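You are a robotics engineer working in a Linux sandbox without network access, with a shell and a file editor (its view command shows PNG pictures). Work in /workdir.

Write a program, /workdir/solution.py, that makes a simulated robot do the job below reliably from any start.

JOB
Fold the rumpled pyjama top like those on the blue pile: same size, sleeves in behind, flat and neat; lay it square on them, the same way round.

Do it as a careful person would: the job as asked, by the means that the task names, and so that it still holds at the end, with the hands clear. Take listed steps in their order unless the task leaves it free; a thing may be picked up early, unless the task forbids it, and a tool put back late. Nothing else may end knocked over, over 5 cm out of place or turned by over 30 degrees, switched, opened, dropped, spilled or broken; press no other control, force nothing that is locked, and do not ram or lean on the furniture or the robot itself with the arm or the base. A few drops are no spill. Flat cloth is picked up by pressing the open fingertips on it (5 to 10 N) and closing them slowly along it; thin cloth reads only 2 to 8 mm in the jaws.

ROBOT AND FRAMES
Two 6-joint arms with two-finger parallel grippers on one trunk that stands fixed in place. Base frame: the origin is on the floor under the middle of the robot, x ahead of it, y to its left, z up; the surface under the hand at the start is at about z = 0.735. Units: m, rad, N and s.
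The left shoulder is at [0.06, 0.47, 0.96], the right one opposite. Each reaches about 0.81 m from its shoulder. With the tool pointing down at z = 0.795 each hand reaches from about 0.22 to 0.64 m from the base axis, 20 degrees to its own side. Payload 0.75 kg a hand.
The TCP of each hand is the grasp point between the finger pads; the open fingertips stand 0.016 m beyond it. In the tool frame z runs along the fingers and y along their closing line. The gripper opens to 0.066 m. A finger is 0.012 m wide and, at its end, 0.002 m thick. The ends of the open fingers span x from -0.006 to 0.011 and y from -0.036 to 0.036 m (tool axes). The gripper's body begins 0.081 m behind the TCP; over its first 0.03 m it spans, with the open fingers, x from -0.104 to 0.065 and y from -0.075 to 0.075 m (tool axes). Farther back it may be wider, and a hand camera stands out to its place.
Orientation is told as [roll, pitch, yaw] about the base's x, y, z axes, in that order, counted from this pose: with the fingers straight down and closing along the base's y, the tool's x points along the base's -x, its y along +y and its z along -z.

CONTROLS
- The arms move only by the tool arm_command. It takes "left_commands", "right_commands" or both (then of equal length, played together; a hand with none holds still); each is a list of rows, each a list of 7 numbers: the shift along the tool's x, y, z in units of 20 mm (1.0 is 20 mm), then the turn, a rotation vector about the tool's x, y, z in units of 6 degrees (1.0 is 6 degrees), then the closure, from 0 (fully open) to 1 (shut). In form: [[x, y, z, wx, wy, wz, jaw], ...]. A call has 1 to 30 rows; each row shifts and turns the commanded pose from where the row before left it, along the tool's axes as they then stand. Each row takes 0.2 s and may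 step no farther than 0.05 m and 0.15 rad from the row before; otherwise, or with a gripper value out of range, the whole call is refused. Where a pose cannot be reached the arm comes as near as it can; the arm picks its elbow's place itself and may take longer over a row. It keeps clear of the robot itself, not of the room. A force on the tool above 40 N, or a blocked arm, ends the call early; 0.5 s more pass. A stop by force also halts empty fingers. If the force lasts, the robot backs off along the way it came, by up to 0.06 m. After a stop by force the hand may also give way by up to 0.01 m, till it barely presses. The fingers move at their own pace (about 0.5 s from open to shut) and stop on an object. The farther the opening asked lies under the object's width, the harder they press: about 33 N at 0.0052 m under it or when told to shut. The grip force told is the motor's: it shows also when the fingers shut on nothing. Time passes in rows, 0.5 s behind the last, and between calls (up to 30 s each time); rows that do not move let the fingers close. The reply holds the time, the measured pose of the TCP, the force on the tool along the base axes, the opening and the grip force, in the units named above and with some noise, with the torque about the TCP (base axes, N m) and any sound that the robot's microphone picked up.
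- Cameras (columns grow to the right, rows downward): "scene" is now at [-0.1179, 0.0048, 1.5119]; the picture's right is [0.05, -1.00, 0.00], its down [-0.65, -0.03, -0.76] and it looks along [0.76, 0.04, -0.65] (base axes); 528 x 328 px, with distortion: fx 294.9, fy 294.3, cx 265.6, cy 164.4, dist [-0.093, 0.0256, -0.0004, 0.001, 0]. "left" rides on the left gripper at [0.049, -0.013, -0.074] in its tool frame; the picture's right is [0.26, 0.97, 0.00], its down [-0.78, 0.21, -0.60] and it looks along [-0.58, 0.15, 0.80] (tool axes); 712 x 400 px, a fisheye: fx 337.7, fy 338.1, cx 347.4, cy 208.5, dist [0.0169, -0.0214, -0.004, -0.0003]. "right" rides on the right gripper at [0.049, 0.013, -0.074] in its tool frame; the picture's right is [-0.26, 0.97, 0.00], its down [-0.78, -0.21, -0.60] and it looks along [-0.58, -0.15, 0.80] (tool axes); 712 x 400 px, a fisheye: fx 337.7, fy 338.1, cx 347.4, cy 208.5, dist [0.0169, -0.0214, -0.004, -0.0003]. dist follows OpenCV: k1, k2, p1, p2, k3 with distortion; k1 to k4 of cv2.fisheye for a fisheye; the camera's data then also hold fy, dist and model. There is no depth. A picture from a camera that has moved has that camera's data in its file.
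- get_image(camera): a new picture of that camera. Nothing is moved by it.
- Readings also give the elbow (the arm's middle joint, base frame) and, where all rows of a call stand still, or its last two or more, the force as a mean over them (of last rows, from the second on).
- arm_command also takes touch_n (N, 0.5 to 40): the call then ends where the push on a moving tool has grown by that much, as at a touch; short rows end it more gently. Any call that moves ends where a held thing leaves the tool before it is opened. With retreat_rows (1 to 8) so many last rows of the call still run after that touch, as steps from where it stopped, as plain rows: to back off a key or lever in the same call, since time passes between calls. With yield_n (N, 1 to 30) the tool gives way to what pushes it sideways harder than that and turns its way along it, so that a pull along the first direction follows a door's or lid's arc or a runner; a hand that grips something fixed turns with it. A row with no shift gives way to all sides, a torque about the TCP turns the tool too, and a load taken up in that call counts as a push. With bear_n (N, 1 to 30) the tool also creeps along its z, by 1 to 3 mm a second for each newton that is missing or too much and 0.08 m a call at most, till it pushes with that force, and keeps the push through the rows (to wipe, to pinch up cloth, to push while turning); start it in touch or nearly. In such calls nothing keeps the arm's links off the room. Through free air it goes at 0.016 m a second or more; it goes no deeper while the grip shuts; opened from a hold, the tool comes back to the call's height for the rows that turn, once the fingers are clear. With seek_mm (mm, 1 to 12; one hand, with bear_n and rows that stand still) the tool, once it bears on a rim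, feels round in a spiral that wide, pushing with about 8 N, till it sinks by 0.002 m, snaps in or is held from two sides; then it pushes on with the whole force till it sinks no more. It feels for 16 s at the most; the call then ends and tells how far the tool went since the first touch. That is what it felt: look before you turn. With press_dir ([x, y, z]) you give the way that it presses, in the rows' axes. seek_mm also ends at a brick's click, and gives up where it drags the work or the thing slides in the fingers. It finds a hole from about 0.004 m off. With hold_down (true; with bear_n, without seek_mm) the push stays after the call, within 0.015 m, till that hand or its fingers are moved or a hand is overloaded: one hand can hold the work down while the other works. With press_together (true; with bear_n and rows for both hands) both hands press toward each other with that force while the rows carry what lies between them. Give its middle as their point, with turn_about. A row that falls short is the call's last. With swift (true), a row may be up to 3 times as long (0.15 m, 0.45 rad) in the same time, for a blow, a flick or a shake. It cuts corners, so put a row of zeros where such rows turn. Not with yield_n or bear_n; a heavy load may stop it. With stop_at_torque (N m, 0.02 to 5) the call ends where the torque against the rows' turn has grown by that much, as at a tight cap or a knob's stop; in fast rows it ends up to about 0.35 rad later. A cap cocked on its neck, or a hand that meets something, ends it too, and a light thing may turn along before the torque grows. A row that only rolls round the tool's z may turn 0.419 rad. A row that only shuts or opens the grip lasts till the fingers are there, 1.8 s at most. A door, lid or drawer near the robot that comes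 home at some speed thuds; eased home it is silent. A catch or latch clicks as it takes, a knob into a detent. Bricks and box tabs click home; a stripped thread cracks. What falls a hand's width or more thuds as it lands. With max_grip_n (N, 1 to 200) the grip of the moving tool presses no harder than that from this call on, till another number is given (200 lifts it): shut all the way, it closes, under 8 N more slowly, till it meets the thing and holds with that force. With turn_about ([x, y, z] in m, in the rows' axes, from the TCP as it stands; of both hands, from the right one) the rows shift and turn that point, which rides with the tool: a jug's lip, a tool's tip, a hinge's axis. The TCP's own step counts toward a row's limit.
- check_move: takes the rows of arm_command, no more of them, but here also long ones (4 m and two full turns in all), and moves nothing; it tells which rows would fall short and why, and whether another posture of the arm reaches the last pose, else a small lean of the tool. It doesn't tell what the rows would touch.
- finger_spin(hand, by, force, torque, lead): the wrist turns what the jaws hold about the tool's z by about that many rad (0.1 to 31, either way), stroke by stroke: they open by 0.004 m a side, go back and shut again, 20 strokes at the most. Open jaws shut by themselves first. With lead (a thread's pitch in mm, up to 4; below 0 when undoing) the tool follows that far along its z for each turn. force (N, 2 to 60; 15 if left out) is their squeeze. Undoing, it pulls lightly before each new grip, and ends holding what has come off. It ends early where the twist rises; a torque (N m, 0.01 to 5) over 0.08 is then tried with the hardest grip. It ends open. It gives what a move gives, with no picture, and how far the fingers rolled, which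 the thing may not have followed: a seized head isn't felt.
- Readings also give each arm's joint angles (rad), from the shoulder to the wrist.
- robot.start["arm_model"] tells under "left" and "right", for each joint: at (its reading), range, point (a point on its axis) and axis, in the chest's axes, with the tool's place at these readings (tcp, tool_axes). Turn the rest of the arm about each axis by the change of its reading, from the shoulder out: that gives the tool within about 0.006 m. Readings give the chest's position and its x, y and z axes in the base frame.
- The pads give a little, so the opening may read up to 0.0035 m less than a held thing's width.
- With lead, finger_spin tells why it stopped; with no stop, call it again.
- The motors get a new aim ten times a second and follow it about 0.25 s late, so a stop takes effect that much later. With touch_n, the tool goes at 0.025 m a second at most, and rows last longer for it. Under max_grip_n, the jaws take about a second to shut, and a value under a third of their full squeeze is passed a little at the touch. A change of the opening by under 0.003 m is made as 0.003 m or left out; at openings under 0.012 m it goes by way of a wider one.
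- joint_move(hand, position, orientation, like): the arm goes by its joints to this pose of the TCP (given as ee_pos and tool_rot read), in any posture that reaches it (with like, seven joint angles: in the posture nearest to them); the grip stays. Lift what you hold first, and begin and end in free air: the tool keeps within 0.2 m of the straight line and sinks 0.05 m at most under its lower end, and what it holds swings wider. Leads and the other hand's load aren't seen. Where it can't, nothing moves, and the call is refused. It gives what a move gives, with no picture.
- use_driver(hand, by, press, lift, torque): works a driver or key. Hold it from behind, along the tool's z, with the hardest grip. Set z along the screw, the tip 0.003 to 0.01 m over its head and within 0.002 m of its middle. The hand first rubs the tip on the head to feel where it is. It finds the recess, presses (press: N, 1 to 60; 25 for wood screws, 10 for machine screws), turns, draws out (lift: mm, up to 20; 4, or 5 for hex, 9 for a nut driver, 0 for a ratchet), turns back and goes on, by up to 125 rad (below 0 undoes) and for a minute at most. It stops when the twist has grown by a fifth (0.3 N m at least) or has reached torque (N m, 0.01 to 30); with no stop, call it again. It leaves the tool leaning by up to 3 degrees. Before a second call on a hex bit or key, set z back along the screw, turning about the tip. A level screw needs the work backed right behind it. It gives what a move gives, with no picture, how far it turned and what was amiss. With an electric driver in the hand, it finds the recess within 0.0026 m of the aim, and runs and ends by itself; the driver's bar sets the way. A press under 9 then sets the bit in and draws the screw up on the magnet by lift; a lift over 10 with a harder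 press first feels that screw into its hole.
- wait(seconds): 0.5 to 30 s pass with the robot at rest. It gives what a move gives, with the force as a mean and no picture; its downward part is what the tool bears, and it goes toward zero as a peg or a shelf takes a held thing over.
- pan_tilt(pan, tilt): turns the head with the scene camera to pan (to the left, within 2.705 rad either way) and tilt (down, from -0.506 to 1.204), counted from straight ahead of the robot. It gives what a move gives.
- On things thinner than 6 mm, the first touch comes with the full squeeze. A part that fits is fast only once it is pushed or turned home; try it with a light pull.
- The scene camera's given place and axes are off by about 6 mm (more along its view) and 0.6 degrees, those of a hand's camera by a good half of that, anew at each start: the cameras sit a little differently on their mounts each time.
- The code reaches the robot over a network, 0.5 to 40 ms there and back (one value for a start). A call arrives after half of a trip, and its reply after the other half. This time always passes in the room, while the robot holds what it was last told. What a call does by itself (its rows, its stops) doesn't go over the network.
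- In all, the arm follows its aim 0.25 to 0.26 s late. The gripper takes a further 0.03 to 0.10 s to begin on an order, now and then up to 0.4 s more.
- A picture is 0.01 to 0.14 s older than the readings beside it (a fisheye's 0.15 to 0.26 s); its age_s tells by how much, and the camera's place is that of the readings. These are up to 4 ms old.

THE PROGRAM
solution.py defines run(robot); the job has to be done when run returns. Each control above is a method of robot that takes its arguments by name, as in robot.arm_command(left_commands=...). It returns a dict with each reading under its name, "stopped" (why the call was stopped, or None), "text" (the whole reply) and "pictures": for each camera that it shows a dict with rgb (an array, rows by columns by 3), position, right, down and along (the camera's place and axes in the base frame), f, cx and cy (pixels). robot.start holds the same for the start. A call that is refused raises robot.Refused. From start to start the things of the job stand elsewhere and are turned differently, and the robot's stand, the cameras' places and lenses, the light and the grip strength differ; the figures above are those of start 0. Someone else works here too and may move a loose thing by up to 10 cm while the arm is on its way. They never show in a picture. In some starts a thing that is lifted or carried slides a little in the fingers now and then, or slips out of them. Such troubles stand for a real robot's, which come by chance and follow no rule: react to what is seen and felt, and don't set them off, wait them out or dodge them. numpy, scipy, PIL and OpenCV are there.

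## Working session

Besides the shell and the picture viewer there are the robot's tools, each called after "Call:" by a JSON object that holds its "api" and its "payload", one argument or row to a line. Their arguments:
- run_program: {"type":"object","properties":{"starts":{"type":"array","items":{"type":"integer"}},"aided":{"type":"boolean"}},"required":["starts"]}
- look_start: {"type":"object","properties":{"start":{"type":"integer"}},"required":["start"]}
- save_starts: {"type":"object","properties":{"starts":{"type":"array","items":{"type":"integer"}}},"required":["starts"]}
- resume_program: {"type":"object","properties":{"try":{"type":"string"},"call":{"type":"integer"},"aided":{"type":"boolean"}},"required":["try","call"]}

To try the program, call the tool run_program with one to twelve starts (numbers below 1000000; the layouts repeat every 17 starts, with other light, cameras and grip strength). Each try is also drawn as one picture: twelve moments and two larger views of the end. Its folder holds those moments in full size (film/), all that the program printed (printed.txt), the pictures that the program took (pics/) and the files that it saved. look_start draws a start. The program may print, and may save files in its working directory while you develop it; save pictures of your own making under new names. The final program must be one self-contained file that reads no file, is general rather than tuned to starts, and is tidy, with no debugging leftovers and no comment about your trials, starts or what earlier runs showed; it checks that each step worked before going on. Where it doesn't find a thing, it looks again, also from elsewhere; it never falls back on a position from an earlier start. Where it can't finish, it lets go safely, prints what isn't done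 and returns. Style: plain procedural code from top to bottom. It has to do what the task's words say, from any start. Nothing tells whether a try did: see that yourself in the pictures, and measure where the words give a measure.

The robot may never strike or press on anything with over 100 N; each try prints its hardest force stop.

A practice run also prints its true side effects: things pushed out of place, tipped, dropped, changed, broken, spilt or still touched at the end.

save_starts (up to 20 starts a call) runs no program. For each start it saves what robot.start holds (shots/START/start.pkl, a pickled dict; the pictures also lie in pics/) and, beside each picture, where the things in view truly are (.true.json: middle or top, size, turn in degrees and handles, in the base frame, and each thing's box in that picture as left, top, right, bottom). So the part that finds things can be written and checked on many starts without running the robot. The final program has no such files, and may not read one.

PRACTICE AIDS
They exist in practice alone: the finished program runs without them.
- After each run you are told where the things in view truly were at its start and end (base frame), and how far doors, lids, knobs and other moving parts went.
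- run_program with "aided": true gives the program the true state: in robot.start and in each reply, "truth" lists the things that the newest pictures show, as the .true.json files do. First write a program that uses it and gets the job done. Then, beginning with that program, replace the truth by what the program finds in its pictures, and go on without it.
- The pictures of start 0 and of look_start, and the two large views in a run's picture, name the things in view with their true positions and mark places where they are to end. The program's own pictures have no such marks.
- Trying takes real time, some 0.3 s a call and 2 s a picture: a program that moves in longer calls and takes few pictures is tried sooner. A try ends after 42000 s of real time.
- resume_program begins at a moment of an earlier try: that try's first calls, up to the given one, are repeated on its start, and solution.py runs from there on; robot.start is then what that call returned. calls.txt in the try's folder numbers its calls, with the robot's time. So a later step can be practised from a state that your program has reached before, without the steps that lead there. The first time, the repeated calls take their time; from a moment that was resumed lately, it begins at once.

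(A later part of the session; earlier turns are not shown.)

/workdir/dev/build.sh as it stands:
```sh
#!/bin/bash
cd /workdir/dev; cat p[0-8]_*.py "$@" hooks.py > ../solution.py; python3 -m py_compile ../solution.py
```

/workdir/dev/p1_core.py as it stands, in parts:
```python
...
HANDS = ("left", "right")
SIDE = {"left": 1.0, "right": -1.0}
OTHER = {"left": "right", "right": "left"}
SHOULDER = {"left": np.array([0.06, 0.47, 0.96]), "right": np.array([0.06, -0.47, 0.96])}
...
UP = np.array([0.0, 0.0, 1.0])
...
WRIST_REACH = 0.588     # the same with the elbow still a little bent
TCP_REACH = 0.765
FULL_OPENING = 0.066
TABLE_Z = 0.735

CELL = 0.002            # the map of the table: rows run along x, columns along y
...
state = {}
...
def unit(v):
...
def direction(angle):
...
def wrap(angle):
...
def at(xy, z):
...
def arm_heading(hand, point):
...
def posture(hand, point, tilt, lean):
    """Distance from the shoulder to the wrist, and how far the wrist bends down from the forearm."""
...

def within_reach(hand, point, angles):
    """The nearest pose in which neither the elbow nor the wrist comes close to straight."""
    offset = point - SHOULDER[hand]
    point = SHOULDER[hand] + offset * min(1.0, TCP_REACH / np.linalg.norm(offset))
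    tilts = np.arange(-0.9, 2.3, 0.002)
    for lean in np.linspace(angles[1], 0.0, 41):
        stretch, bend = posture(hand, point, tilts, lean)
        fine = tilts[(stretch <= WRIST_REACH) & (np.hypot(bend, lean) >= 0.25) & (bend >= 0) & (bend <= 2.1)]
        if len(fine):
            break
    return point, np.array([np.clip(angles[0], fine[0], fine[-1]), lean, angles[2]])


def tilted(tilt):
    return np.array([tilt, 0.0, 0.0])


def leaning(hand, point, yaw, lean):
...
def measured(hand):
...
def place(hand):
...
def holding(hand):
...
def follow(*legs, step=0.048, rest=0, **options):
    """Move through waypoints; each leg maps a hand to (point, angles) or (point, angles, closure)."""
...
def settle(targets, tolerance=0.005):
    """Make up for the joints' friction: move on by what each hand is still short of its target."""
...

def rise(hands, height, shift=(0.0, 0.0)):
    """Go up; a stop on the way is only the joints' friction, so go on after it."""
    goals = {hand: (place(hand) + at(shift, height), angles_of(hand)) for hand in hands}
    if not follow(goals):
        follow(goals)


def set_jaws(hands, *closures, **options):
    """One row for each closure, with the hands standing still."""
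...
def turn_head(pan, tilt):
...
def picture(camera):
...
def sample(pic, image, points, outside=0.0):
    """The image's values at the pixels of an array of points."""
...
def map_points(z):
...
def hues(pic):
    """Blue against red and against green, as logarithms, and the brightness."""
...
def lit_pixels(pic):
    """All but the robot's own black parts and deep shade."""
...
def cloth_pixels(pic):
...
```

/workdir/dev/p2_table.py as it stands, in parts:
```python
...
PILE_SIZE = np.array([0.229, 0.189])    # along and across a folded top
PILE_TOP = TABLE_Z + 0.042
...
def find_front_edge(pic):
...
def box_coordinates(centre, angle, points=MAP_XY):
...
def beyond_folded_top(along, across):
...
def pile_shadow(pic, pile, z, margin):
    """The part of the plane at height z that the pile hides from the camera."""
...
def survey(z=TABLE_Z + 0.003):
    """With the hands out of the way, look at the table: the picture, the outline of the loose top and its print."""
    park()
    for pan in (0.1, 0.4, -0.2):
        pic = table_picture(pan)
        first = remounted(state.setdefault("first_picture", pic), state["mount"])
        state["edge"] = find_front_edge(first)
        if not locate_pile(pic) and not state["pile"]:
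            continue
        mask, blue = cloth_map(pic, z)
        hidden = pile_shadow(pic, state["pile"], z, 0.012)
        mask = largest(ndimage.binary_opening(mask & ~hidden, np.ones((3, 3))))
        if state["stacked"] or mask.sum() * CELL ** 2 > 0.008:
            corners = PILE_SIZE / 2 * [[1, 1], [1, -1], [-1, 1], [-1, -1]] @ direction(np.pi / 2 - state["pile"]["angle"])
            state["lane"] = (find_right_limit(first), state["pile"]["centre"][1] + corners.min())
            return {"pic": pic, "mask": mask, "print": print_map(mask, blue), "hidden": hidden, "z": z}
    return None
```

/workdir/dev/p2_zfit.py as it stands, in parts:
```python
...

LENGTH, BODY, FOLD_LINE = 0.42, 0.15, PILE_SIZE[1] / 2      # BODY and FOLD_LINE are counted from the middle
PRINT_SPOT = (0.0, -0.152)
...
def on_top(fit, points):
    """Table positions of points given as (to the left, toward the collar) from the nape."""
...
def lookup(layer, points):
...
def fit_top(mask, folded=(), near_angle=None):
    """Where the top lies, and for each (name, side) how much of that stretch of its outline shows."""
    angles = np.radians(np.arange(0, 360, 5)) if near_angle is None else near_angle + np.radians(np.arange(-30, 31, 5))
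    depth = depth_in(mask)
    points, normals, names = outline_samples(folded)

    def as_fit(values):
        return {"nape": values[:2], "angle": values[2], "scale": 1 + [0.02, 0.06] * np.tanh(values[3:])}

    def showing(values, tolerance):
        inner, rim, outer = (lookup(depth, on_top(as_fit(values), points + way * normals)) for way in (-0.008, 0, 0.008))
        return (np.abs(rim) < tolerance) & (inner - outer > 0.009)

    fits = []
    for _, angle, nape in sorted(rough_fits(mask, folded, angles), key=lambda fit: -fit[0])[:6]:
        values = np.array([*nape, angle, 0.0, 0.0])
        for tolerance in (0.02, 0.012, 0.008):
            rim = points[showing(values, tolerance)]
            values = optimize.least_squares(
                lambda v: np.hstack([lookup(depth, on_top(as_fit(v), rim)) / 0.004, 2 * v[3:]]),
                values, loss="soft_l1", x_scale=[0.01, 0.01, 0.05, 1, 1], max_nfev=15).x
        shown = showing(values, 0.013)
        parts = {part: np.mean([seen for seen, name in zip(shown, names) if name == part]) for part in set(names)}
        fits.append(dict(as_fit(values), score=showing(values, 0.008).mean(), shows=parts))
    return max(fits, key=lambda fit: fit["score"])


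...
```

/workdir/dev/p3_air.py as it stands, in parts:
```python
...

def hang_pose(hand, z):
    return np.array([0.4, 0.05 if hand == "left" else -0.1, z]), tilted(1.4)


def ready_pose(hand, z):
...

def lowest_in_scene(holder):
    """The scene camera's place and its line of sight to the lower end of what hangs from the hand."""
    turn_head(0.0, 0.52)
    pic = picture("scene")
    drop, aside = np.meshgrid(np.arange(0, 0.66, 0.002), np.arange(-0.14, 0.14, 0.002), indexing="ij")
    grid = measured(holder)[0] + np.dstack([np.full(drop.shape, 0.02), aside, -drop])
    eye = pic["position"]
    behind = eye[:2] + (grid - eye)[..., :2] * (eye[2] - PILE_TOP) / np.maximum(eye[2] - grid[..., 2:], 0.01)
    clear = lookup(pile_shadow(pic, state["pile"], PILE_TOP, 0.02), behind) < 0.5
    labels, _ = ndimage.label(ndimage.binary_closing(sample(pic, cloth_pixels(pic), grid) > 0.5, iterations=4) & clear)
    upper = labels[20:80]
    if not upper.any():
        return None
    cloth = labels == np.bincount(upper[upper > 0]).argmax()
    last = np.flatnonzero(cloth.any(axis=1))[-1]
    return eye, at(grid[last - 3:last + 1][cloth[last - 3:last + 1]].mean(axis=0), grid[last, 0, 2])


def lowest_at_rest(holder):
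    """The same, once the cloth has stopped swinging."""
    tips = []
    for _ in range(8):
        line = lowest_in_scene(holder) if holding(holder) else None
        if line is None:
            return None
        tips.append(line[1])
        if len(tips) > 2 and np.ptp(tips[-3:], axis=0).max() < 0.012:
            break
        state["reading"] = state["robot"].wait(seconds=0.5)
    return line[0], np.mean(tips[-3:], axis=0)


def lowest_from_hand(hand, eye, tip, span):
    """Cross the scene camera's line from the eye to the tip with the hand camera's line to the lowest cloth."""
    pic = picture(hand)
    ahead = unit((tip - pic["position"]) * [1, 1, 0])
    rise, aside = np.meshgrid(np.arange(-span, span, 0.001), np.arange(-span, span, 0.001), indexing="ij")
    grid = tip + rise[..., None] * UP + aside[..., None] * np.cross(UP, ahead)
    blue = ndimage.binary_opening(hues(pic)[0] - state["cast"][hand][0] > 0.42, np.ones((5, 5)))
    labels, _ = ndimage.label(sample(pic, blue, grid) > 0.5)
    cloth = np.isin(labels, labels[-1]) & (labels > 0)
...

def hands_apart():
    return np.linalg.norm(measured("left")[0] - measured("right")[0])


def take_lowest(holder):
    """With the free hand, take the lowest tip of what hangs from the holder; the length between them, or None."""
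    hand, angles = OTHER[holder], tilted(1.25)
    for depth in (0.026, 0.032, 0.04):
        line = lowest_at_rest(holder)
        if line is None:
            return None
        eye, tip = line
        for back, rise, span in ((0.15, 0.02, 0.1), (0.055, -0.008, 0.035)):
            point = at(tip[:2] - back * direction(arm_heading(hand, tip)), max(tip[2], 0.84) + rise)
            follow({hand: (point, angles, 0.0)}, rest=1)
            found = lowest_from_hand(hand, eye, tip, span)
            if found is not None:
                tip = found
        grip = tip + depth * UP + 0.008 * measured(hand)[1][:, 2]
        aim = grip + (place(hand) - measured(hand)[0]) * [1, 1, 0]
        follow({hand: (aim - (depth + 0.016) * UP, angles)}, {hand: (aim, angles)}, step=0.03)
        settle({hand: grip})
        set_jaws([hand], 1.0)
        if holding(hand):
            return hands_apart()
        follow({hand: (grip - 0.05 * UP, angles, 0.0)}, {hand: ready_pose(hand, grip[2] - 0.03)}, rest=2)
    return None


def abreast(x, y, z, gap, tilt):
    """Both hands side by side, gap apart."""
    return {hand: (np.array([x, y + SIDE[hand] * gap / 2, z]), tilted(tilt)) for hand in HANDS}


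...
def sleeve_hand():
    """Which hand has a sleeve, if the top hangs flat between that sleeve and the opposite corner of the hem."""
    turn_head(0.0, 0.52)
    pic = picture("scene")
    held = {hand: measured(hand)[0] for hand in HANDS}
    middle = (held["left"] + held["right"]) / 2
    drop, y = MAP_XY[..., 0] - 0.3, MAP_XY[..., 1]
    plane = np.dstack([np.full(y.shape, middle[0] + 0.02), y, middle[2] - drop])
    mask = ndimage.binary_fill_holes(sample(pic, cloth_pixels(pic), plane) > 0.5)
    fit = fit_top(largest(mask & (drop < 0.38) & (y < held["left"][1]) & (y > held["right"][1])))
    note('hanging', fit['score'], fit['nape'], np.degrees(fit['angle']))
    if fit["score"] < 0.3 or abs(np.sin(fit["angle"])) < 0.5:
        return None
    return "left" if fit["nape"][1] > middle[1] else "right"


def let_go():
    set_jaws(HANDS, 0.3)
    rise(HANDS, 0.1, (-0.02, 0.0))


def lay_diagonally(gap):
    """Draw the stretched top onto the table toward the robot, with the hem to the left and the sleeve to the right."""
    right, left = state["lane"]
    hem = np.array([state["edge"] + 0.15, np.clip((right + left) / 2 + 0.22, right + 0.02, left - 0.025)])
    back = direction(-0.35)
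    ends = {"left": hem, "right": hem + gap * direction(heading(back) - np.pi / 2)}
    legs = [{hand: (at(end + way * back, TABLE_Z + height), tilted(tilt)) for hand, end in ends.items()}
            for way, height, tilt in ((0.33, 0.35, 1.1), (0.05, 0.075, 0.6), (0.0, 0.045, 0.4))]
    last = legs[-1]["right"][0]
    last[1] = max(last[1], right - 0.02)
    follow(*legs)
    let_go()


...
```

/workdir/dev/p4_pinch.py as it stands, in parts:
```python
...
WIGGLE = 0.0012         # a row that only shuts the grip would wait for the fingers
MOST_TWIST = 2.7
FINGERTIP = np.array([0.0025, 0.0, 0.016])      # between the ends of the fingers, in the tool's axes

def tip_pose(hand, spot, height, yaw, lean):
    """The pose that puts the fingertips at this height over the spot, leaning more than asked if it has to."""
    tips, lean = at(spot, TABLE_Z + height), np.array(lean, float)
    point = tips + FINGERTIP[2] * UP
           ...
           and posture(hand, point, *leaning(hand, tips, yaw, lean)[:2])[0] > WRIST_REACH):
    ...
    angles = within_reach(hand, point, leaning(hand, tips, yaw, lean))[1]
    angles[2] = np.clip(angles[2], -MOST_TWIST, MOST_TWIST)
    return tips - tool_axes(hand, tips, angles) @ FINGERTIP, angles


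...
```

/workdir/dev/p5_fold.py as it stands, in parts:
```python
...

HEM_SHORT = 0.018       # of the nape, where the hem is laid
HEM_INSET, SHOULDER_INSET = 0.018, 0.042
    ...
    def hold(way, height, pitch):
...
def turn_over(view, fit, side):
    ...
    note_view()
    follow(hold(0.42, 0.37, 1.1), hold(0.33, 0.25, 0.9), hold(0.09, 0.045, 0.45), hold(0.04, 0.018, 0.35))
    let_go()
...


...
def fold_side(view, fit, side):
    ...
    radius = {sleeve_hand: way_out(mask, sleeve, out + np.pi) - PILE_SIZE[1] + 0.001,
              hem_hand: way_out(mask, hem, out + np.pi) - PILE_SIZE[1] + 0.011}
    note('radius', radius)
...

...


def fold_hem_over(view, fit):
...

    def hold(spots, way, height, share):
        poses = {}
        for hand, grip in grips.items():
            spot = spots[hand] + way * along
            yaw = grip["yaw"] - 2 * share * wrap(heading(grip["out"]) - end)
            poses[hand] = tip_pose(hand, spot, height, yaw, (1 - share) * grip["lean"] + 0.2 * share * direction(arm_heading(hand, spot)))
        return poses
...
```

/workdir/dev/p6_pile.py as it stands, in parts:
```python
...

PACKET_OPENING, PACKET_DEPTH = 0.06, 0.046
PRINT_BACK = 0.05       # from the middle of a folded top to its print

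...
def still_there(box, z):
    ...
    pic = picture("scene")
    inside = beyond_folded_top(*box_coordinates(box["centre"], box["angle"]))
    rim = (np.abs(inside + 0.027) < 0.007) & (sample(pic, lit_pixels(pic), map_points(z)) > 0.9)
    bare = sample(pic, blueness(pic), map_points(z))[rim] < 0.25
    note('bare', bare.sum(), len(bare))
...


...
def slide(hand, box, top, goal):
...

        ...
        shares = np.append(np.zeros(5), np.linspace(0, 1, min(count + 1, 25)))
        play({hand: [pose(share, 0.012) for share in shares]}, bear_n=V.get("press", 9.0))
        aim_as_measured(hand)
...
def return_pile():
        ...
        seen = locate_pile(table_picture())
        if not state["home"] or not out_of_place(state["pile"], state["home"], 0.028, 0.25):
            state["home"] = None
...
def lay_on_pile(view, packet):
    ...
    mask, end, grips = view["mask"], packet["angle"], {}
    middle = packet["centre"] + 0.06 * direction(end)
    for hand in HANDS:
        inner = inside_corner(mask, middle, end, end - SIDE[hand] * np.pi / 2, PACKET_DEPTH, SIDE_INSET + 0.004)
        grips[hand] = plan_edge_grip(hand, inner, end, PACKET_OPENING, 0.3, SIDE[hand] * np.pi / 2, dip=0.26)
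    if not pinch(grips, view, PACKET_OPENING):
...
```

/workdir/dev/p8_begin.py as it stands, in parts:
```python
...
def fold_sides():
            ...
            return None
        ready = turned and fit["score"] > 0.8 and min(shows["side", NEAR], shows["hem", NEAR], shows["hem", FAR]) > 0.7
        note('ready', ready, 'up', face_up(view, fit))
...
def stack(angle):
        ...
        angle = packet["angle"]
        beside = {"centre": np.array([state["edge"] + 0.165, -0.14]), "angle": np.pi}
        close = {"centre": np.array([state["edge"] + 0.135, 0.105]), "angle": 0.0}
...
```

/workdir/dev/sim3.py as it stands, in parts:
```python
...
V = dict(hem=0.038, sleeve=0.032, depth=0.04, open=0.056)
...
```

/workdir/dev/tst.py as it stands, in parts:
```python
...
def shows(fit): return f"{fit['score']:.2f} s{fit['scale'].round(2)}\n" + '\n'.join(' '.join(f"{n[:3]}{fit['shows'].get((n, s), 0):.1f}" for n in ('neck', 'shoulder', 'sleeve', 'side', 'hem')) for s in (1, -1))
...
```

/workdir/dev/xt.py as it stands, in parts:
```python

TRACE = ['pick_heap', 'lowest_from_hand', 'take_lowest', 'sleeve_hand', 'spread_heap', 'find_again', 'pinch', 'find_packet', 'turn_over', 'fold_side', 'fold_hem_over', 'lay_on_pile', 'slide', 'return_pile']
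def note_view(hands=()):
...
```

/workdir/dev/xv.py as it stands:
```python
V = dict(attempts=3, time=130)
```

```bash
cd /workdir/dev; mkdir -p old/v6; cp p*.py old/v6/; python3 - <<'E'
import re
def sub(f, a, b, n=1):
    s = open(f).read(); assert s.count(a) >= 1, (f, a); open(f, 'w').write(s.replace(a, b) if n == 0 else s.replace(a, b, n))
def cut(f, a, b, new):
    s = open(f).read(); i = s.index(a); j = s.index(b, i); open(f, 'w').write(s[:i] + new + s[j:])
# core: wrist roll limit
cut('p1_core.py', 'def within_reach', 'def tilted', '''def within_reach(hand, point, angles):
    """The nearest pose in which the elbow and the wrist are not nearly straight and the wrist is not wound up."""
    offset = point - SHOULDER[hand]
    point = SHOULDER[hand] + offset * min(1.0, TCP_REACH / np.linalg.norm(offset))
    tilts = np.arange(-0.9, 2.3, 0.002)
    for lean in np.linspace(angles[1], 0.0, 41):
        stretch, bend = posture(hand, point, tilts, lean)
        fine = tilts[(stretch <= WRIST_REACH) & (np.hypot(bend, lean) >= 0.25) & (bend >= 0) & (bend <= 2.1)]
        if len(fine):
            break
    tilt = np.clip(angles[0], fine[0], fine[-1])
    bend = posture(hand, point, tilt, lean)[1]
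    wound = np.arctan2(np.sin(lean) * np.cos(bend), np.sin(bend)) + lean / 2
    return point, np.array([tilt, lean, np.clip(angles[2], -MOST_ROLL - wound, MOST_ROLL - wound)])


''')
sub('p1_core.py', 'TCP_REACH = 0.765\n', 'TCP_REACH = 0.765\nMOST_ROLL = 2.88        # of the last joint\nCHEST_FRONT = 0.25      # the hands have to stay ahead of this\n')
sub('p4_pinch.py', 'MOST_TWIST = 2.7\n', '')
sub('p4_pinch.py', '    angles[2] = np.clip(angles[2], -MOST_TWIST, MOST_TWIST)\n', '')
sub('p2_table.py', 'state["edge"] = find_front_edge(first)', 'state["edge"] = max(find_front_edge(first), CHEST_FRONT)')
# fit
sub('p2_zfit.py', '0.42, 0.15, PILE_SIZE', '0.42, 0.155, PILE_SIZE')
sub('p2_zfit.py', 'shown = showing(values, 0.013)', 'shown = showing(values, np.array([0.022 if name == "side" else 0.013 for name, _ in names]))')
sub('p2_zfit.py', '''        inner, rim, outer = (lookup(depth, on_top(as_fit(values), points + way * normals)) for way in (-0.008, 0, 0.008))''', '''        inner, rim, outer = (lookup(depth, on_top(as_fit(values), points + way * normals)) for way in (-0.008, 0, 0.008))''')
# air
cut('p3_air.py', 'def lowest_in_scene', 'def hands_apart', '''def lowest_in_scene(holder):
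    """Roughly where the lower end of what hangs from the hand is; None if nothing shows."""
    turn_head(0.0, 0.52)
    pic = picture("scene")
    drop, aside = np.meshgrid(np.arange(0, 0.66, 0.002), np.arange(-0.14, 0.14, 0.002), indexing="ij")
    grid = measured(holder)[0] + np.dstack([np.full(drop.shape, 0.0), aside, -drop])
    eye = pic["position"]
    behind = eye[:2] + (grid - eye)[..., :2] * (eye[2] - PILE_TOP) / np.maximum(eye[2] - grid[..., 2:], 0.01)
    clear = lookup(pile_shadow(pic, state["pile"], PILE_TOP, 0.02), behind) < 0.5
    labels, _ = ndimage.label(ndimage.binary_closing(sample(pic, cloth_pixels(pic), grid) > 0.5, iterations=4) & clear)
    upper = labels[20:80]
    if not upper.any():
        return None
    cloth = labels == np.bincount(upper[upper > 0]).argmax()
    last = np.flatnonzero(cloth.any(axis=1))[-1]
    return at(grid[last - 3:last + 1][cloth[last - 3:last + 1]].mean(axis=0), grid[last, 0, 2])


def lowest_from_hand(hand, tip, back, aside, span):
    """Bring the hand's camera level with the tip; its place, and the lowest cloth that it sees if as far off as the tip."""
    ahead = arm_heading(hand, tip)
    spot = tip[:2] - back * direction(ahead) + aside * direction(ahead + np.pi / 2)
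    follow({hand: (at(spot, max(tip[2], 0.84) + (0.025 if aside else -0.008)), REACHING, 0.0)}, rest=1)
    pic = picture(hand)
    eye = pic["position"]
    up, across = np.meshgrid(*[np.arange(-span, span, 0.001)] * 2, indexing="ij")
    grid = tip + up[..., None] * UP + across[..., None] * np.cross(UP, unit((tip - eye) * [1, 1, 0]))
    blue = ndimage.binary_opening(hues(pic)[0] - state["cast"][hand][0] > 0.42, np.ones((5, 5)))
    labels, _ = ndimage.label(sample(pic, blue, grid) > 0.5)
    cloth = np.isin(labels, labels[grid[..., 2] > eye[2]]) & (labels > 0)
    if cloth.sum() < 100:
        return None, tip
    first = np.argmax(cloth.any(axis=1))
    return eye, at(grid[first:first + 12][cloth[first:first + 12]].mean(axis=0), grid[first, 0, 2])


def find_lowest(holder):
    """The lowest tip of what hangs from the holder, as the free hand sees it from two sides and from close by."""
    hand, tip = OTHER[holder], lowest_in_scene(holder)
    if tip is None or not holding(holder):
        return None
    lines = []
    for aside in (0.045, -0.045):
        for _ in range(3):
            level = tip[2]
            eye, tip = lowest_from_hand(hand, tip, 0.12, -SIDE[hand] * aside, 0.13)
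            if eye is None:
                tip = tip + 0.08 * UP
            elif abs(tip[2] - level) < 0.05:
                lines.append((eye, tip - eye))
                break
        else:
            return None
    (first, first_way), (second, second_way) = lines
    share = np.linalg.solve(np.column_stack([second_way[:2], -first_way[:2]]), (first - second)[:2])[0]
    return lowest_from_hand(hand, second + np.clip(share, 0.55, 1.6) * second_way, 0.06, 0.0, 0.035)[1]


''')
cut('p3_air.py', 'def take_lowest', 'def abreast', '''def take_lowest(holder):
    """With the free hand, take the lowest tip of what hangs from the holder; the length between them, or None."""
    hand = OTHER[holder]
    for depth, beyond in ((0.024, -0.006), (0.03, -0.02), (0.036, 0.006)):
        state["reading"] = state["robot"].wait(seconds=1.0)
        tip = find_lowest(holder)
        if tip is None:
            return None
        grip = tip + depth * UP + beyond * measured(hand)[1][:, 2]
        aim = grip + (place(hand) - measured(hand)[0]) * [1, 1, 0]
        follow({hand: (aim - (depth + 0.016) * UP, REACHING)}, {hand: (aim, REACHING)}, step=0.03)
        settle({hand: grip})
        set_jaws([hand], 1.0)
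        if holding(hand):
            return hands_apart()
        follow({hand: (grip - 0.05 * UP, REACHING, 0.0)}, {hand: ready_pose(hand, grip[2] - 0.03)})
    return None


''')
sub('p3_air.py', 'def hang_pose', 'REACHING = tilted(1.25)\n\n\ndef hang_pose')
cut('p3_air.py', '    if fit["score"] < 0.3 or', 'def let_go', '''    hand = "left" if fit["nape"][1] > middle[1] else "right"
    return hand if fit["score"] > 0.22 and abs(wrap(fit["angle"] - SIDE[hand] * np.pi / 4)) < 0.45 else None


''')
sub('p3_air.py', 'rise(HANDS, 0.1, (-0.02, 0.0))', 'rise(HANDS, 0.1)')
sub('p3_air.py', 'hem = np.array([state["edge"] + 0.15, ', 'hem = np.array([max(state["edge"] + 0.15, CHEST_FRONT + 0.19), ')
sub('p1_core.py', 'def rise(hands, height, shift=(0.0, 0.0)):', 'def rise(hands, height):')
sub('p1_core.py', 'place(hand) + at(shift, height)', 'place(hand) + height * UP')
# folds
sub('p5_fold.py', 'hold(0.09, 0.045, 0.45), hold(0.04, 0.018, 0.35))', 'hold(0.095, 0.045, 0.42), hold(0.045, 0.018, 0.3))')
sub('p5_fold.py', 'HEM_SHORT = 0.018 ', 'HEM_SHORT = 0.01  ')
sub('p5_fold.py', 'PILE_SIZE[1] + 0.011}', 'PILE_SIZE[1] + 0.004}')
sub('p5_fold.py', '''(1 - share) * grip["lean"] + 0.2 * share * direction(arm_heading(hand, spot)))''', '''(1 - share) * grip["lean"] + share * lean[hand] * direction(arm_heading(hand, spot)))''')
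sub('p5_fold.py', '''    def hold(spots, way, height, share):
        poses = {}
''', '''    def hold(spots, way, height, share):
        poses, lean = {}, {"left": 0.25, "right": 0.65 - 0.3 * share}       # the lean keeps the hands apart
''')
# pile
sub('p6_pile.py', 'PACKET_OPENING, PACKET_DEPTH = 0.06, 0.046\n', 'HALF_LENGTH = 0.2165    # of the folded top if its hem lies on the nape\n')
sub('p6_pile.py', '''    inside = beyond_folded_top(*box_coordinates(box["centre"], box["angle"]))
    rim = (np.abs(inside + 0.027) < 0.007) & (sample(pic, lit_pixels(pic), map_points(z)) > 0.9)
''', '''    along, across = box_coordinates(box["centre"], box["angle"])
    rim = (np.abs(beyond_folded_top(along, across) + 0.027) < 0.007) & (np.hypot(along + PRINT_BACK, across) > 0.065)
    rim &= sample(pic, lit_pixels(pic), map_points(z)) > 0.9
''')
sub('p6_pile.py', 'bear_n=V.get("press", 9.0)', 'bear_n=14.0')
sub('p6_pile.py', 'state["home"], 0.028, 0.25', 'state["home"], 0.03, 0.3')
sub('p6_pile.py', '''    middle = packet["centre"] + 0.06 * direction(end)
''', '''    middle = packet["centre"] + 0.06 * direction(end)
    depth = np.clip(2 * (packet["size"][0] - HALF_LENGTH) + 0.02, 0.044, 0.054)     # as far as to the hem
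    opening = min(depth + 0.014, FULL_OPENING)
''')
sub('p6_pile.py', 'PACKET_DEPTH', 'depth', 0); sub('p6_pile.py', 'PACKET_OPENING', 'opening', 0)
sub('p8_begin.py', 'fit["score"] > 0.8 and', 'fit["score"] > 0.65 and')
sub('p8_begin.py', '''[state["edge"] + 0.165, -0.14]), "angle": np.pi}''', '''[state["edge"] + 0.18, -0.14]), "angle": np.pi + 0.05}''')
sub('xt.py', "'lowest_from_hand', ", "'lowest_from_hand', 'find_lowest', ")
E
python3 sim3.py; python3 fits.py 28 0:125:185 13 2 5 4:50:105
```

```text
== 0.25 -0.25
side True                  t 19.5 elbow=0.528r@16.2 q5=0.515r@13.7 q4=0.943r@13.7 q6=0.973l@6.2 low=0.059r@13.7 wall=0.588l@16.2 q2=2.201l@16.2
hem True                   t 39.8 elbow=0.552r@19.5 q5=0.264r@33.7 q4=0.397r@24.7 q6=1.924r@30.7 low=0.020l@33.7 wall=0.588l@36.3 q2=2.210r@19.5
slide                      t 52.6 elbow=0.512r@39.8 q5=0.952r@43.7 q4=0.000r@50.3 q6=0.725r@39.8 low=0.127r@43.7 wall=0.588l@50.3 q2=2.203r@50.3
fetch                      t 63.8 elbow=0.509l@61.1 q5=1.050l@55.5 q4=0.000r@61.1 q6=0.042l@55.5 low=0.159l@52.6 wall=0.588l@61.1 q2=2.203l@61.1
return                     t 75.0 elbow=0.507l@63.8 q5=1.063l@63.8 q4=0.000r@72.5 q6=0.047l@66.9 low=0.164l@63.8 wall=0.588l@72.5 q2=2.203l@72.5
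lay True                   t 98.4 elbow=0.537l@75.0 q5=0.429r@80.0 q4=0.507r@80.0 q6=2.928r@80.0 low=0.083l@80.0 wall=0.588l@94.9 q2=2.201r@94.9
turn True                  t 117.6 elbow=0.537l@114.3 q5=0.417r@108.6 q4=0.880r@108.6 q6=1.013r@105.7 low=0.097l@108.6 wall=0.588l@114.3 q2=2.201l@114.3
diag                       t 130.8 elbow=0.542r@117.6 q5=0.261l@122.6 q4=0.000r@122.6 q6=0.000r@117.6 low=0.102l@122.6 wall=0.588l@128.5 q2=2.214r@117.6
put                        t 143.7 elbow=0.534l@130.8 q5=0.276l@134.9 q4=0.000l@134.9 q6=0.000r@134.9 low=0.148l@134.9 wall=0.588l@140.4 q2=2.210l@130.8
off                        t 160.5 elbow=0.528r@143.7 q5=0.527r@152.5 q4=0.000r@143.7 q6=0.000r@143.7 low=0.102r@143.7 wall=0.588l@152.5 q2=2.201l@152.5
== 0.3 -0.24
side True                  t 19.3 elbow=0.518r@16.2 q5=0.517r@13.7 q4=0.854r@13.7 q6=1.038l@7.1 low=0.050r@7.1 wall=0.588l@16.2 q2=2.201l@16.2
hem True                   t 39.8 elbow=0.544r@19.3 q5=0.285r@33.7 q4=0.374r@24.7 q6=1.952r@30.7 low=0.010l@33.7 wall=0.588l@36.3 q2=2.208r@19.3
slide                      t 52.8 elbow=0.506r@39.8 q5=1.038r@39.8 q4=0.000r@39.8 q6=0.729r@39.8 low=0.127r@39.8 wall=0.588l@50.3 q2=2.203r@50.3
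fetch                      t 63.8 elbow=0.503l@61.1 q5=1.102l@52.8 q4=0.000l@61.1 q6=0.079l@60.0 low=0.159l@55.7 wall=0.588l@61.1 q2=2.203r@61.1
return                     t 74.8 elbow=0.500l@63.8 q5=1.086l@63.8 q4=0.000l@72.3 q6=0.082l@63.8 low=0.164l@66.9 wall=0.588l@72.3 q2=2.203r@72.3
lay True                   t 98.0 elbow=0.530l@74.8 q5=0.463r@79.6 q4=0.539l@82.5 q6=2.736r@79.6 low=0.067r@91.9 wall=0.588l@94.5 q2=2.201r@94.5
turn True                  t 117.4 elbow=0.524l@114.1 q5=0.430r@108.2 q4=1.532l@108.2 q6=1.046r@105.3 low=0.097r@108.2 wall=0.588l@114.1 q2=2.201r@114.1
diag                       t 130.6 elbow=0.542r@117.4 q5=0.261l@122.4 q4=0.000r@122.4 q6=0.000r@117.4 low=0.102l@122.4 wall=0.588l@128.3 q2=2.214r@117.4
put                        t 143.3 elbow=0.534l@130.6 q5=0.288l@134.7 q4=0.000l@134.7 q6=0.000l@134.7 low=0.148l@134.7 wall=0.588l@140.0 q2=2.210l@130.6
off                        t 160.3 elbow=0.523r@143.3 q5=0.429r@150.2 q4=0.000r@143.3 q6=0.000r@143.3 low=0.088r@143.3 wall=0.588l@152.3 q2=2.201r@157.2
(1140, 1600, 3)
```

View /workdir/pics/a.png

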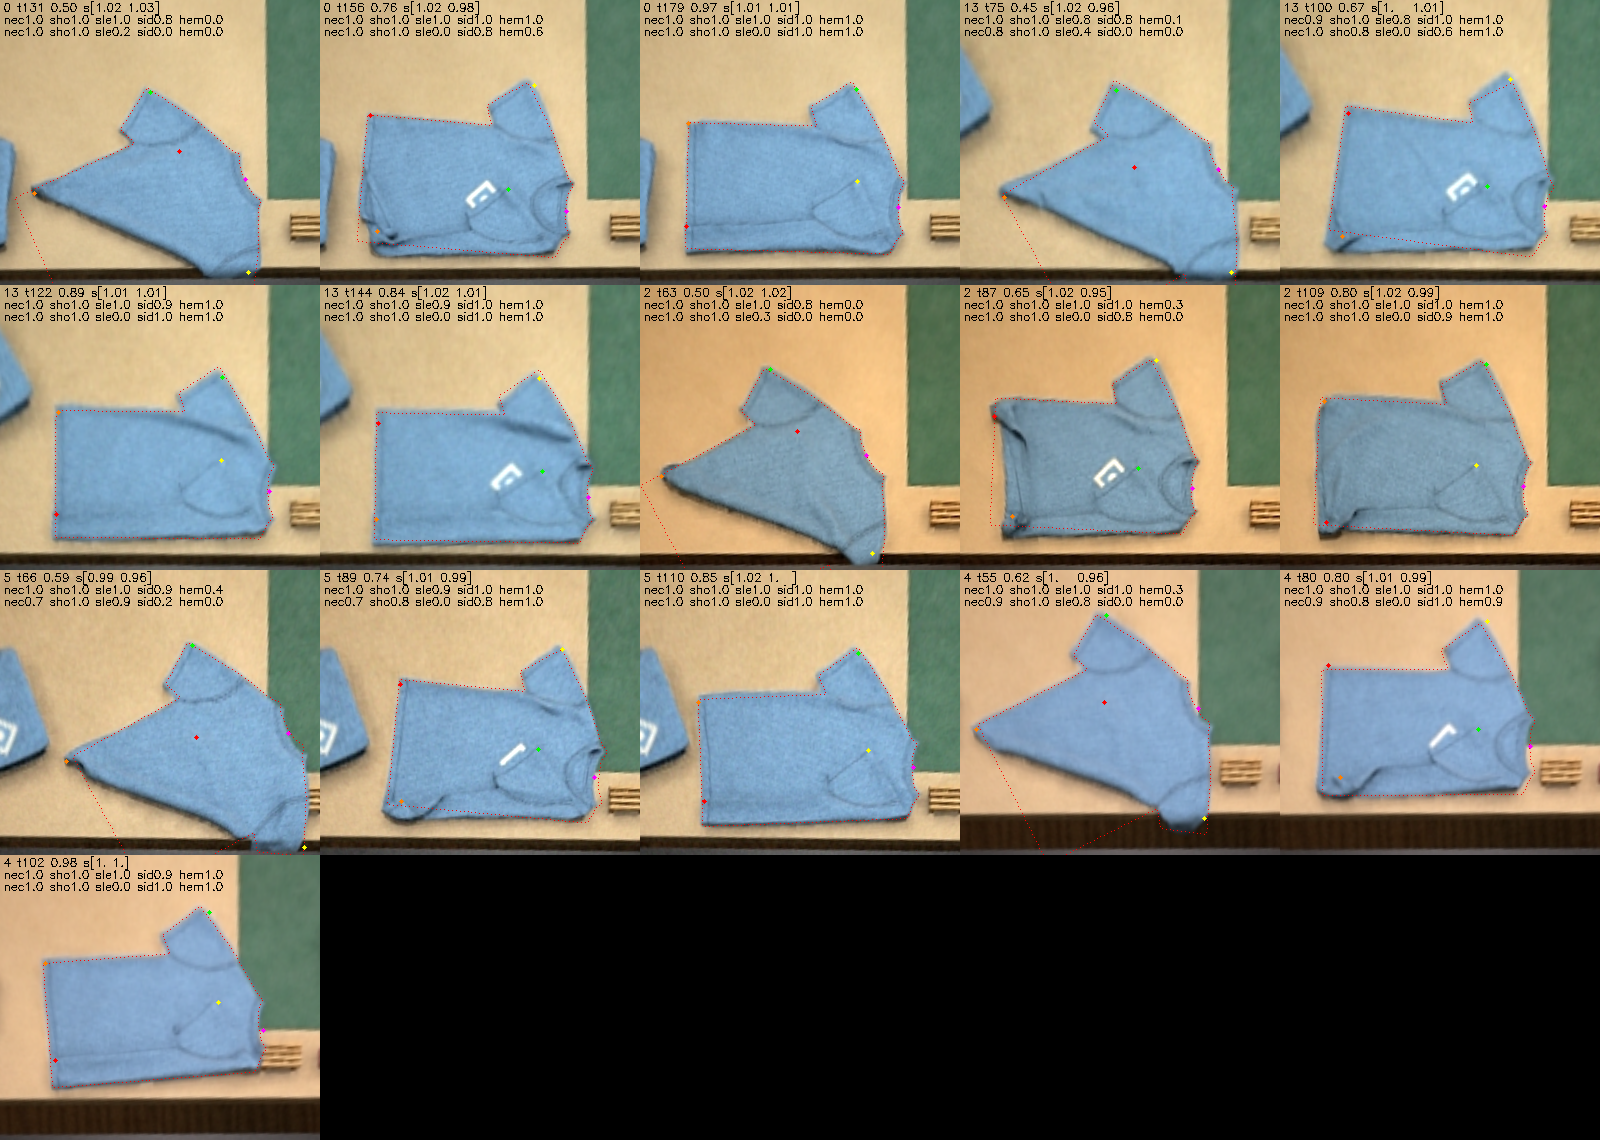

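```bash
cd /workdir/dev; sed -i 's/for aside in (0.045, -0.045):/for aside in (0.065, -0.025):/; s/0.12, -SIDE\[hand\] \* aside, 0.13/0.12, SIDE[hand] * aside, 0.13/; s/np.full(drop.shape, 0.0), aside/np.zeros(drop.shape), aside/' p3_air.py; ./build.sh xt.py xv.py
```

```text
(no output)
```

Call:
{"api": "run_program", "payload": {
  "starts": [1,3,6,7,8,9],
  "aided": true
}}

```text
start 1: the program ran to its end; ended at 308 s after 206 calls; force stops 0; side effects: none; picture: runs/030_start1/film.png
truly, at the start (base frame, m): rumpled pyjama top middle [0.464, 0.088, 0.757], its own corners (two of the hem, then the upper outer ends) [[0.418, 0.057, 0.738], [0.467, 0.095, 0.737], [0.507, 0.032, 0.736], [0.402, 0.195, 0.737]], the middle of its top edge [0.504, 0.13, 0.737], 22% lying open; slatted drainer middle [0.32, -0.355, 0.744], turned 0.0 degrees; folded pyjama top middle [0.54, 0.405, 0.766], turned -94.0 degrees; folded pyjama top middle [0.55, 0.404, 0.745], turned -97.0 degrees; pink soap middle [0.32, -0.47, 0.747], turned 0.0 degrees
truly, at the end (base frame, m): rumpled pyjama top middle [0.535, 0.411, 0.79], its own corners (two of the hem, then the upper outer ends) [[0.642, 0.444, 0.796], [0.634, 0.354, 0.788], [0.531, 0.435, 0.783], [0.54, 0.36, 0.794]], the middle of its top edge [0.633, 0.41, 0.783], 27% lying open; pink soap middle [0.32, -0.47, 0.747], turned 0.0 degrees; soap dish middle [0.32, -0.595, 0.75], turned 0.0 degrees; slatted drainer middle [0.32, -0.355, 0.744], turned 0.0 degrees; soap lid middle [0.32, -0.72, 0.759], turned 0.0 degrees; folded pyjama top middle [0.545, 0.402, 0.766], turned -87.0 degrees; folded pyjama top middle [0.557, 0.408, 0.745], turned -89.0 degrees
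Not done: the top does not lie neatly folded on the pile.

start 3: the program ran to its end; ended at 158 s after 133 calls; force stops 0; side effects: none; picture: runs/030_start3/film.png
truly, at the start (base frame, m): rumpled pyjama top middle [0.435, 0.043, 0.757], its own corners (two of the hem, then the upper outer ends) [[0.379, 0.04, 0.738], [0.441, 0.047, 0.737], [0.442, -0.027, 0.736], [0.436, 0.166, 0.737]], the middle of its top edge [0.49, 0.059, 0.737], 22% lying open; slatted drainer middle [0.32, -0.355, 0.744], turned 0.0 degrees; folded pyjama top middle [0.432, 0.344, 0.766], turned -86.0 degrees; folded pyjama top middle [0.444, 0.35, 0.745], turned -89.0 degrees
truly, at the end (base frame, m): rumpled pyjama top middle [0.423, -0.01, 0.76], its own corners (two of the hem, then the upper outer ends) [[0.414, -0.018, 0.754], [0.586, -0.077, 0.738], [0.407, -0.028, 0.736], [0.366, -0.09, 0.736]], the middle of its top edge [0.402, 0.061, 0.738], 22% lying open; pink soap middle [0.32, -0.47, 0.747], turned 0.0 degrees; soap dish middle [0.32, -0.595, 0.75], turned 0.0 degrees; slatted drainer middle [0.32, -0.355, 0.744], turned 0.0 degrees; soap lid middle [0.32, -0.72, 0.759], turned 0.0 degrees; folded pyjama top middle [0.432, 0.344, 0.766], turned -86.0 degrees; folded pyjama top middle [0.444, 0.35, 0.745], turned -89.0 degrees
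Not done: the top does not lie neatly folded on the pile.

start 6: the program ran to its end; ended at 202 s after 149 calls; force stops 0; side effects: none; picture: runs/030_start6/film.png
truly, at the start (base frame, m): rumpled pyjama top middle [0.449, 0.0, 0.757], its own corners (two of the hem, then the upper outer ends) [[0.399, -0.024, 0.738], [0.453, 0.006, 0.737], [0.483, -0.062, 0.736], [0.403, 0.114, 0.737]], the middle of its top edge [0.494, 0.036, 0.737], 22% lying open; slatted drainer middle [0.32, -0.355, 0.744], turned 0.0 degrees; pink soap middle [0.32, -0.47, 0.747], turned 0.0 degrees; folded pyjama top middle [0.535, 0.391, 0.766], turned -96.0 degrees; folded pyjama top middle [0.545, 0.388, 0.745], turned -99.0 degrees
truly, at the end (base frame, m): rumpled pyjama top middle [0.408, 0.027, 0.766], its own corners (two of the hem, then the upper outer ends) [[0.342, -0.061, 0.737], [0.448, 0.054, 0.736], [0.436, -0.032, 0.736], [0.425, -0.013, 0.76]], the middle of its top edge [0.438, -0.035, 0.761], 21% lying open; pink soap middle [0.32, -0.47, 0.747], turned 0.0 degrees; soap dish middle [0.32, -0.595, 0.75], turned 0.0 degrees; slatted drainer middle [0.32, -0.355, 0.744], turned 0.0 degrees; soap lid middle [0.32, -0.72, 0.759], turned 0.0 degrees; folded pyjama top middle [0.535, 0.391, 0.766], turned -96.0 degrees; folded pyjama top middle [0.545, 0.388, 0.745], turned -99.0 degrees
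Not done: the top does not lie neatly folded on the pile.

start 7: the program ran to its end; ended at 231 s after 169 calls; force stops 0; side effects: none; picture: runs/030_start7/film.png
truly, at the start (base frame, m): rumpled pyjama top middle [0.516, 0.121, 0.757], its own corners (two of the hem, then the upper outer ends) [[0.462, 0.107, 0.738], [0.521, 0.126, 0.737], [0.537, 0.054, 0.736], [0.494, 0.242, 0.737]], the middle of its top edge [0.567, 0.147, 0.737], 22% lying open; slatted drainer middle [0.37, -0.305, 0.744], turned 0.0 degrees; pink soap middle [0.37, -0.42, 0.747], turned 0.0 degrees
truly, at the end (base frame, m): rumpled pyjama top middle [0.453, -0.098, 0.742], its own corners (two of the hem, then the upper outer ends) [[0.39, 0.127, 0.739], [0.553, 0.096, 0.737], [0.628, -0.198, 0.744], [0.481, -0.204, 0.75]], the middle of its top edge [0.409, -0.286, 0.752], 73% lying open; soap dish middle [0.37, -0.545, 0.75], turned 0.0 degrees; pink soap middle [0.37, -0.42, 0.747], turned 0.0 degrees; soap lid middle [0.37, -0.67, 0.759], turned 0.0 degrees; slatted drainer middle [0.37, -0.305, 0.744], turned 0.0 degrees; folded pyjama top middle [0.552, 0.409, 0.766], turned -83.0 degrees; folded pyjama top middle [0.564, 0.418, 0.745], turned -86.0 degrees
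Not done: the top does not lie neatly folded on the pile.

start 8: the program ran to its end; ended at 175 s after 151 calls; force stops 0; side effects: none; picture: runs/030_start8/film.png
truly, at the start (base frame, m): rumpled pyjama top middle [0.477, 0.047, 0.757], its own corners (two of the hem, then the upper outer ends) [[0.439, 0.007, 0.738], [0.479, 0.054, 0.737], [0.531, 0.002, 0.736], [0.394, 0.138, 0.736]], the middle of its top edge [0.507, 0.097, 0.737], 22% lying open; slatted drainer middle [0.32, -0.355, 0.744], turned 0.0 degrees; folded pyjama top middle [0.456, 0.407, 0.766], turned -90.0 degrees; folded pyjama top middle [0.466, 0.41, 0.745], turned -92.0 degrees; pink soap middle [0.32, -0.47, 0.747], turned 0.0 degrees
truly, at the end (base frame, m): rumpled pyjama top middle [0.437, 0.0, 0.777], its own corners (two of the hem, then the upper outer ends) [[0.409, 0.056, 0.736], [0.353, 0.023, 0.736], [0.535, 0.031, 0.736], [0.413, -0.027, 0.737]], the middle of its top edge [0.48, 0.027, 0.741], 16% lying open; pink soap middle [0.32, -0.47, 0.747], turned 0.0 degrees; soap dish middle [0.32, -0.595, 0.75], turned 0.0 degrees; slatted drainer middle [0.32, -0.355, 0.744], turned 0.0 degrees; folded pyjama top middle [0.456, 0.407, 0.766], turned -90.0 degrees; soap lid middle [0.32, -0.72, 0.759], turned 0.0 degrees; folded pyjama top middle [0.466, 0.41, 0.745], turned -92.0 degrees
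Not done: the top does not lie neatly folded on the pile.

start 9: the program ran to its end; ended at 157 s after 109 calls; force stops 0; side effects: none; picture: runs/030_start9/film.png
truly, at the start (base frame, m): rumpled pyjama top middle [0.492, -0.029, 0.757], its own corners (two of the hem, then the upper outer ends) [[0.437, -0.039, 0.738], [0.498, -0.025, 0.737], [0.509, -0.098, 0.736], [0.478, 0.093, 0.737]], the middle of its top edge [0.545, -0.007, 0.737], 22% lying open; slatted drainer middle [0.32, -0.355, 0.744], turned 0.0 degrees; folded pyjama top middle [0.516, 0.431, 0.766], turned -103.0 degrees; folded pyjama top middle [0.525, 0.43, 0.745], turned -105.0 degrees; pink soap middle [0.32, -0.47, 0.747], turned 0.0 degrees
truly, at the end (base frame, m): rumpled pyjama top middle [0.375, -0.056, 0.748], its own corners (two of the hem, then the upper outer ends) [[0.273, -0.117, 0.747], [0.429, -0.152, 0.76], [0.392, -0.06, 0.755], [0.43, -0.107, 0.741]], the middle of its top edge [0.352, -0.175, 0.738], 32% lying open; pink soap middle [0.32, -0.47, 0.747], turned 0.0 degrees; soap dish middle [0.32, -0.595, 0.75], turned 0.0 degrees; slatted drainer middle [0.32, -0.355, 0.744], turned 0.0 degrees; soap lid middle [0.32, -0.72, 0.759], turned 0.0 degrees; folded pyjama top middle [0.516, 0.431, 0.766], turned -103.0 degrees; folded pyjama top middle [0.525, 0.43, 0.745], turned -105.0 degrees
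Not done: the top does not lie neatly folded on the pile.
```

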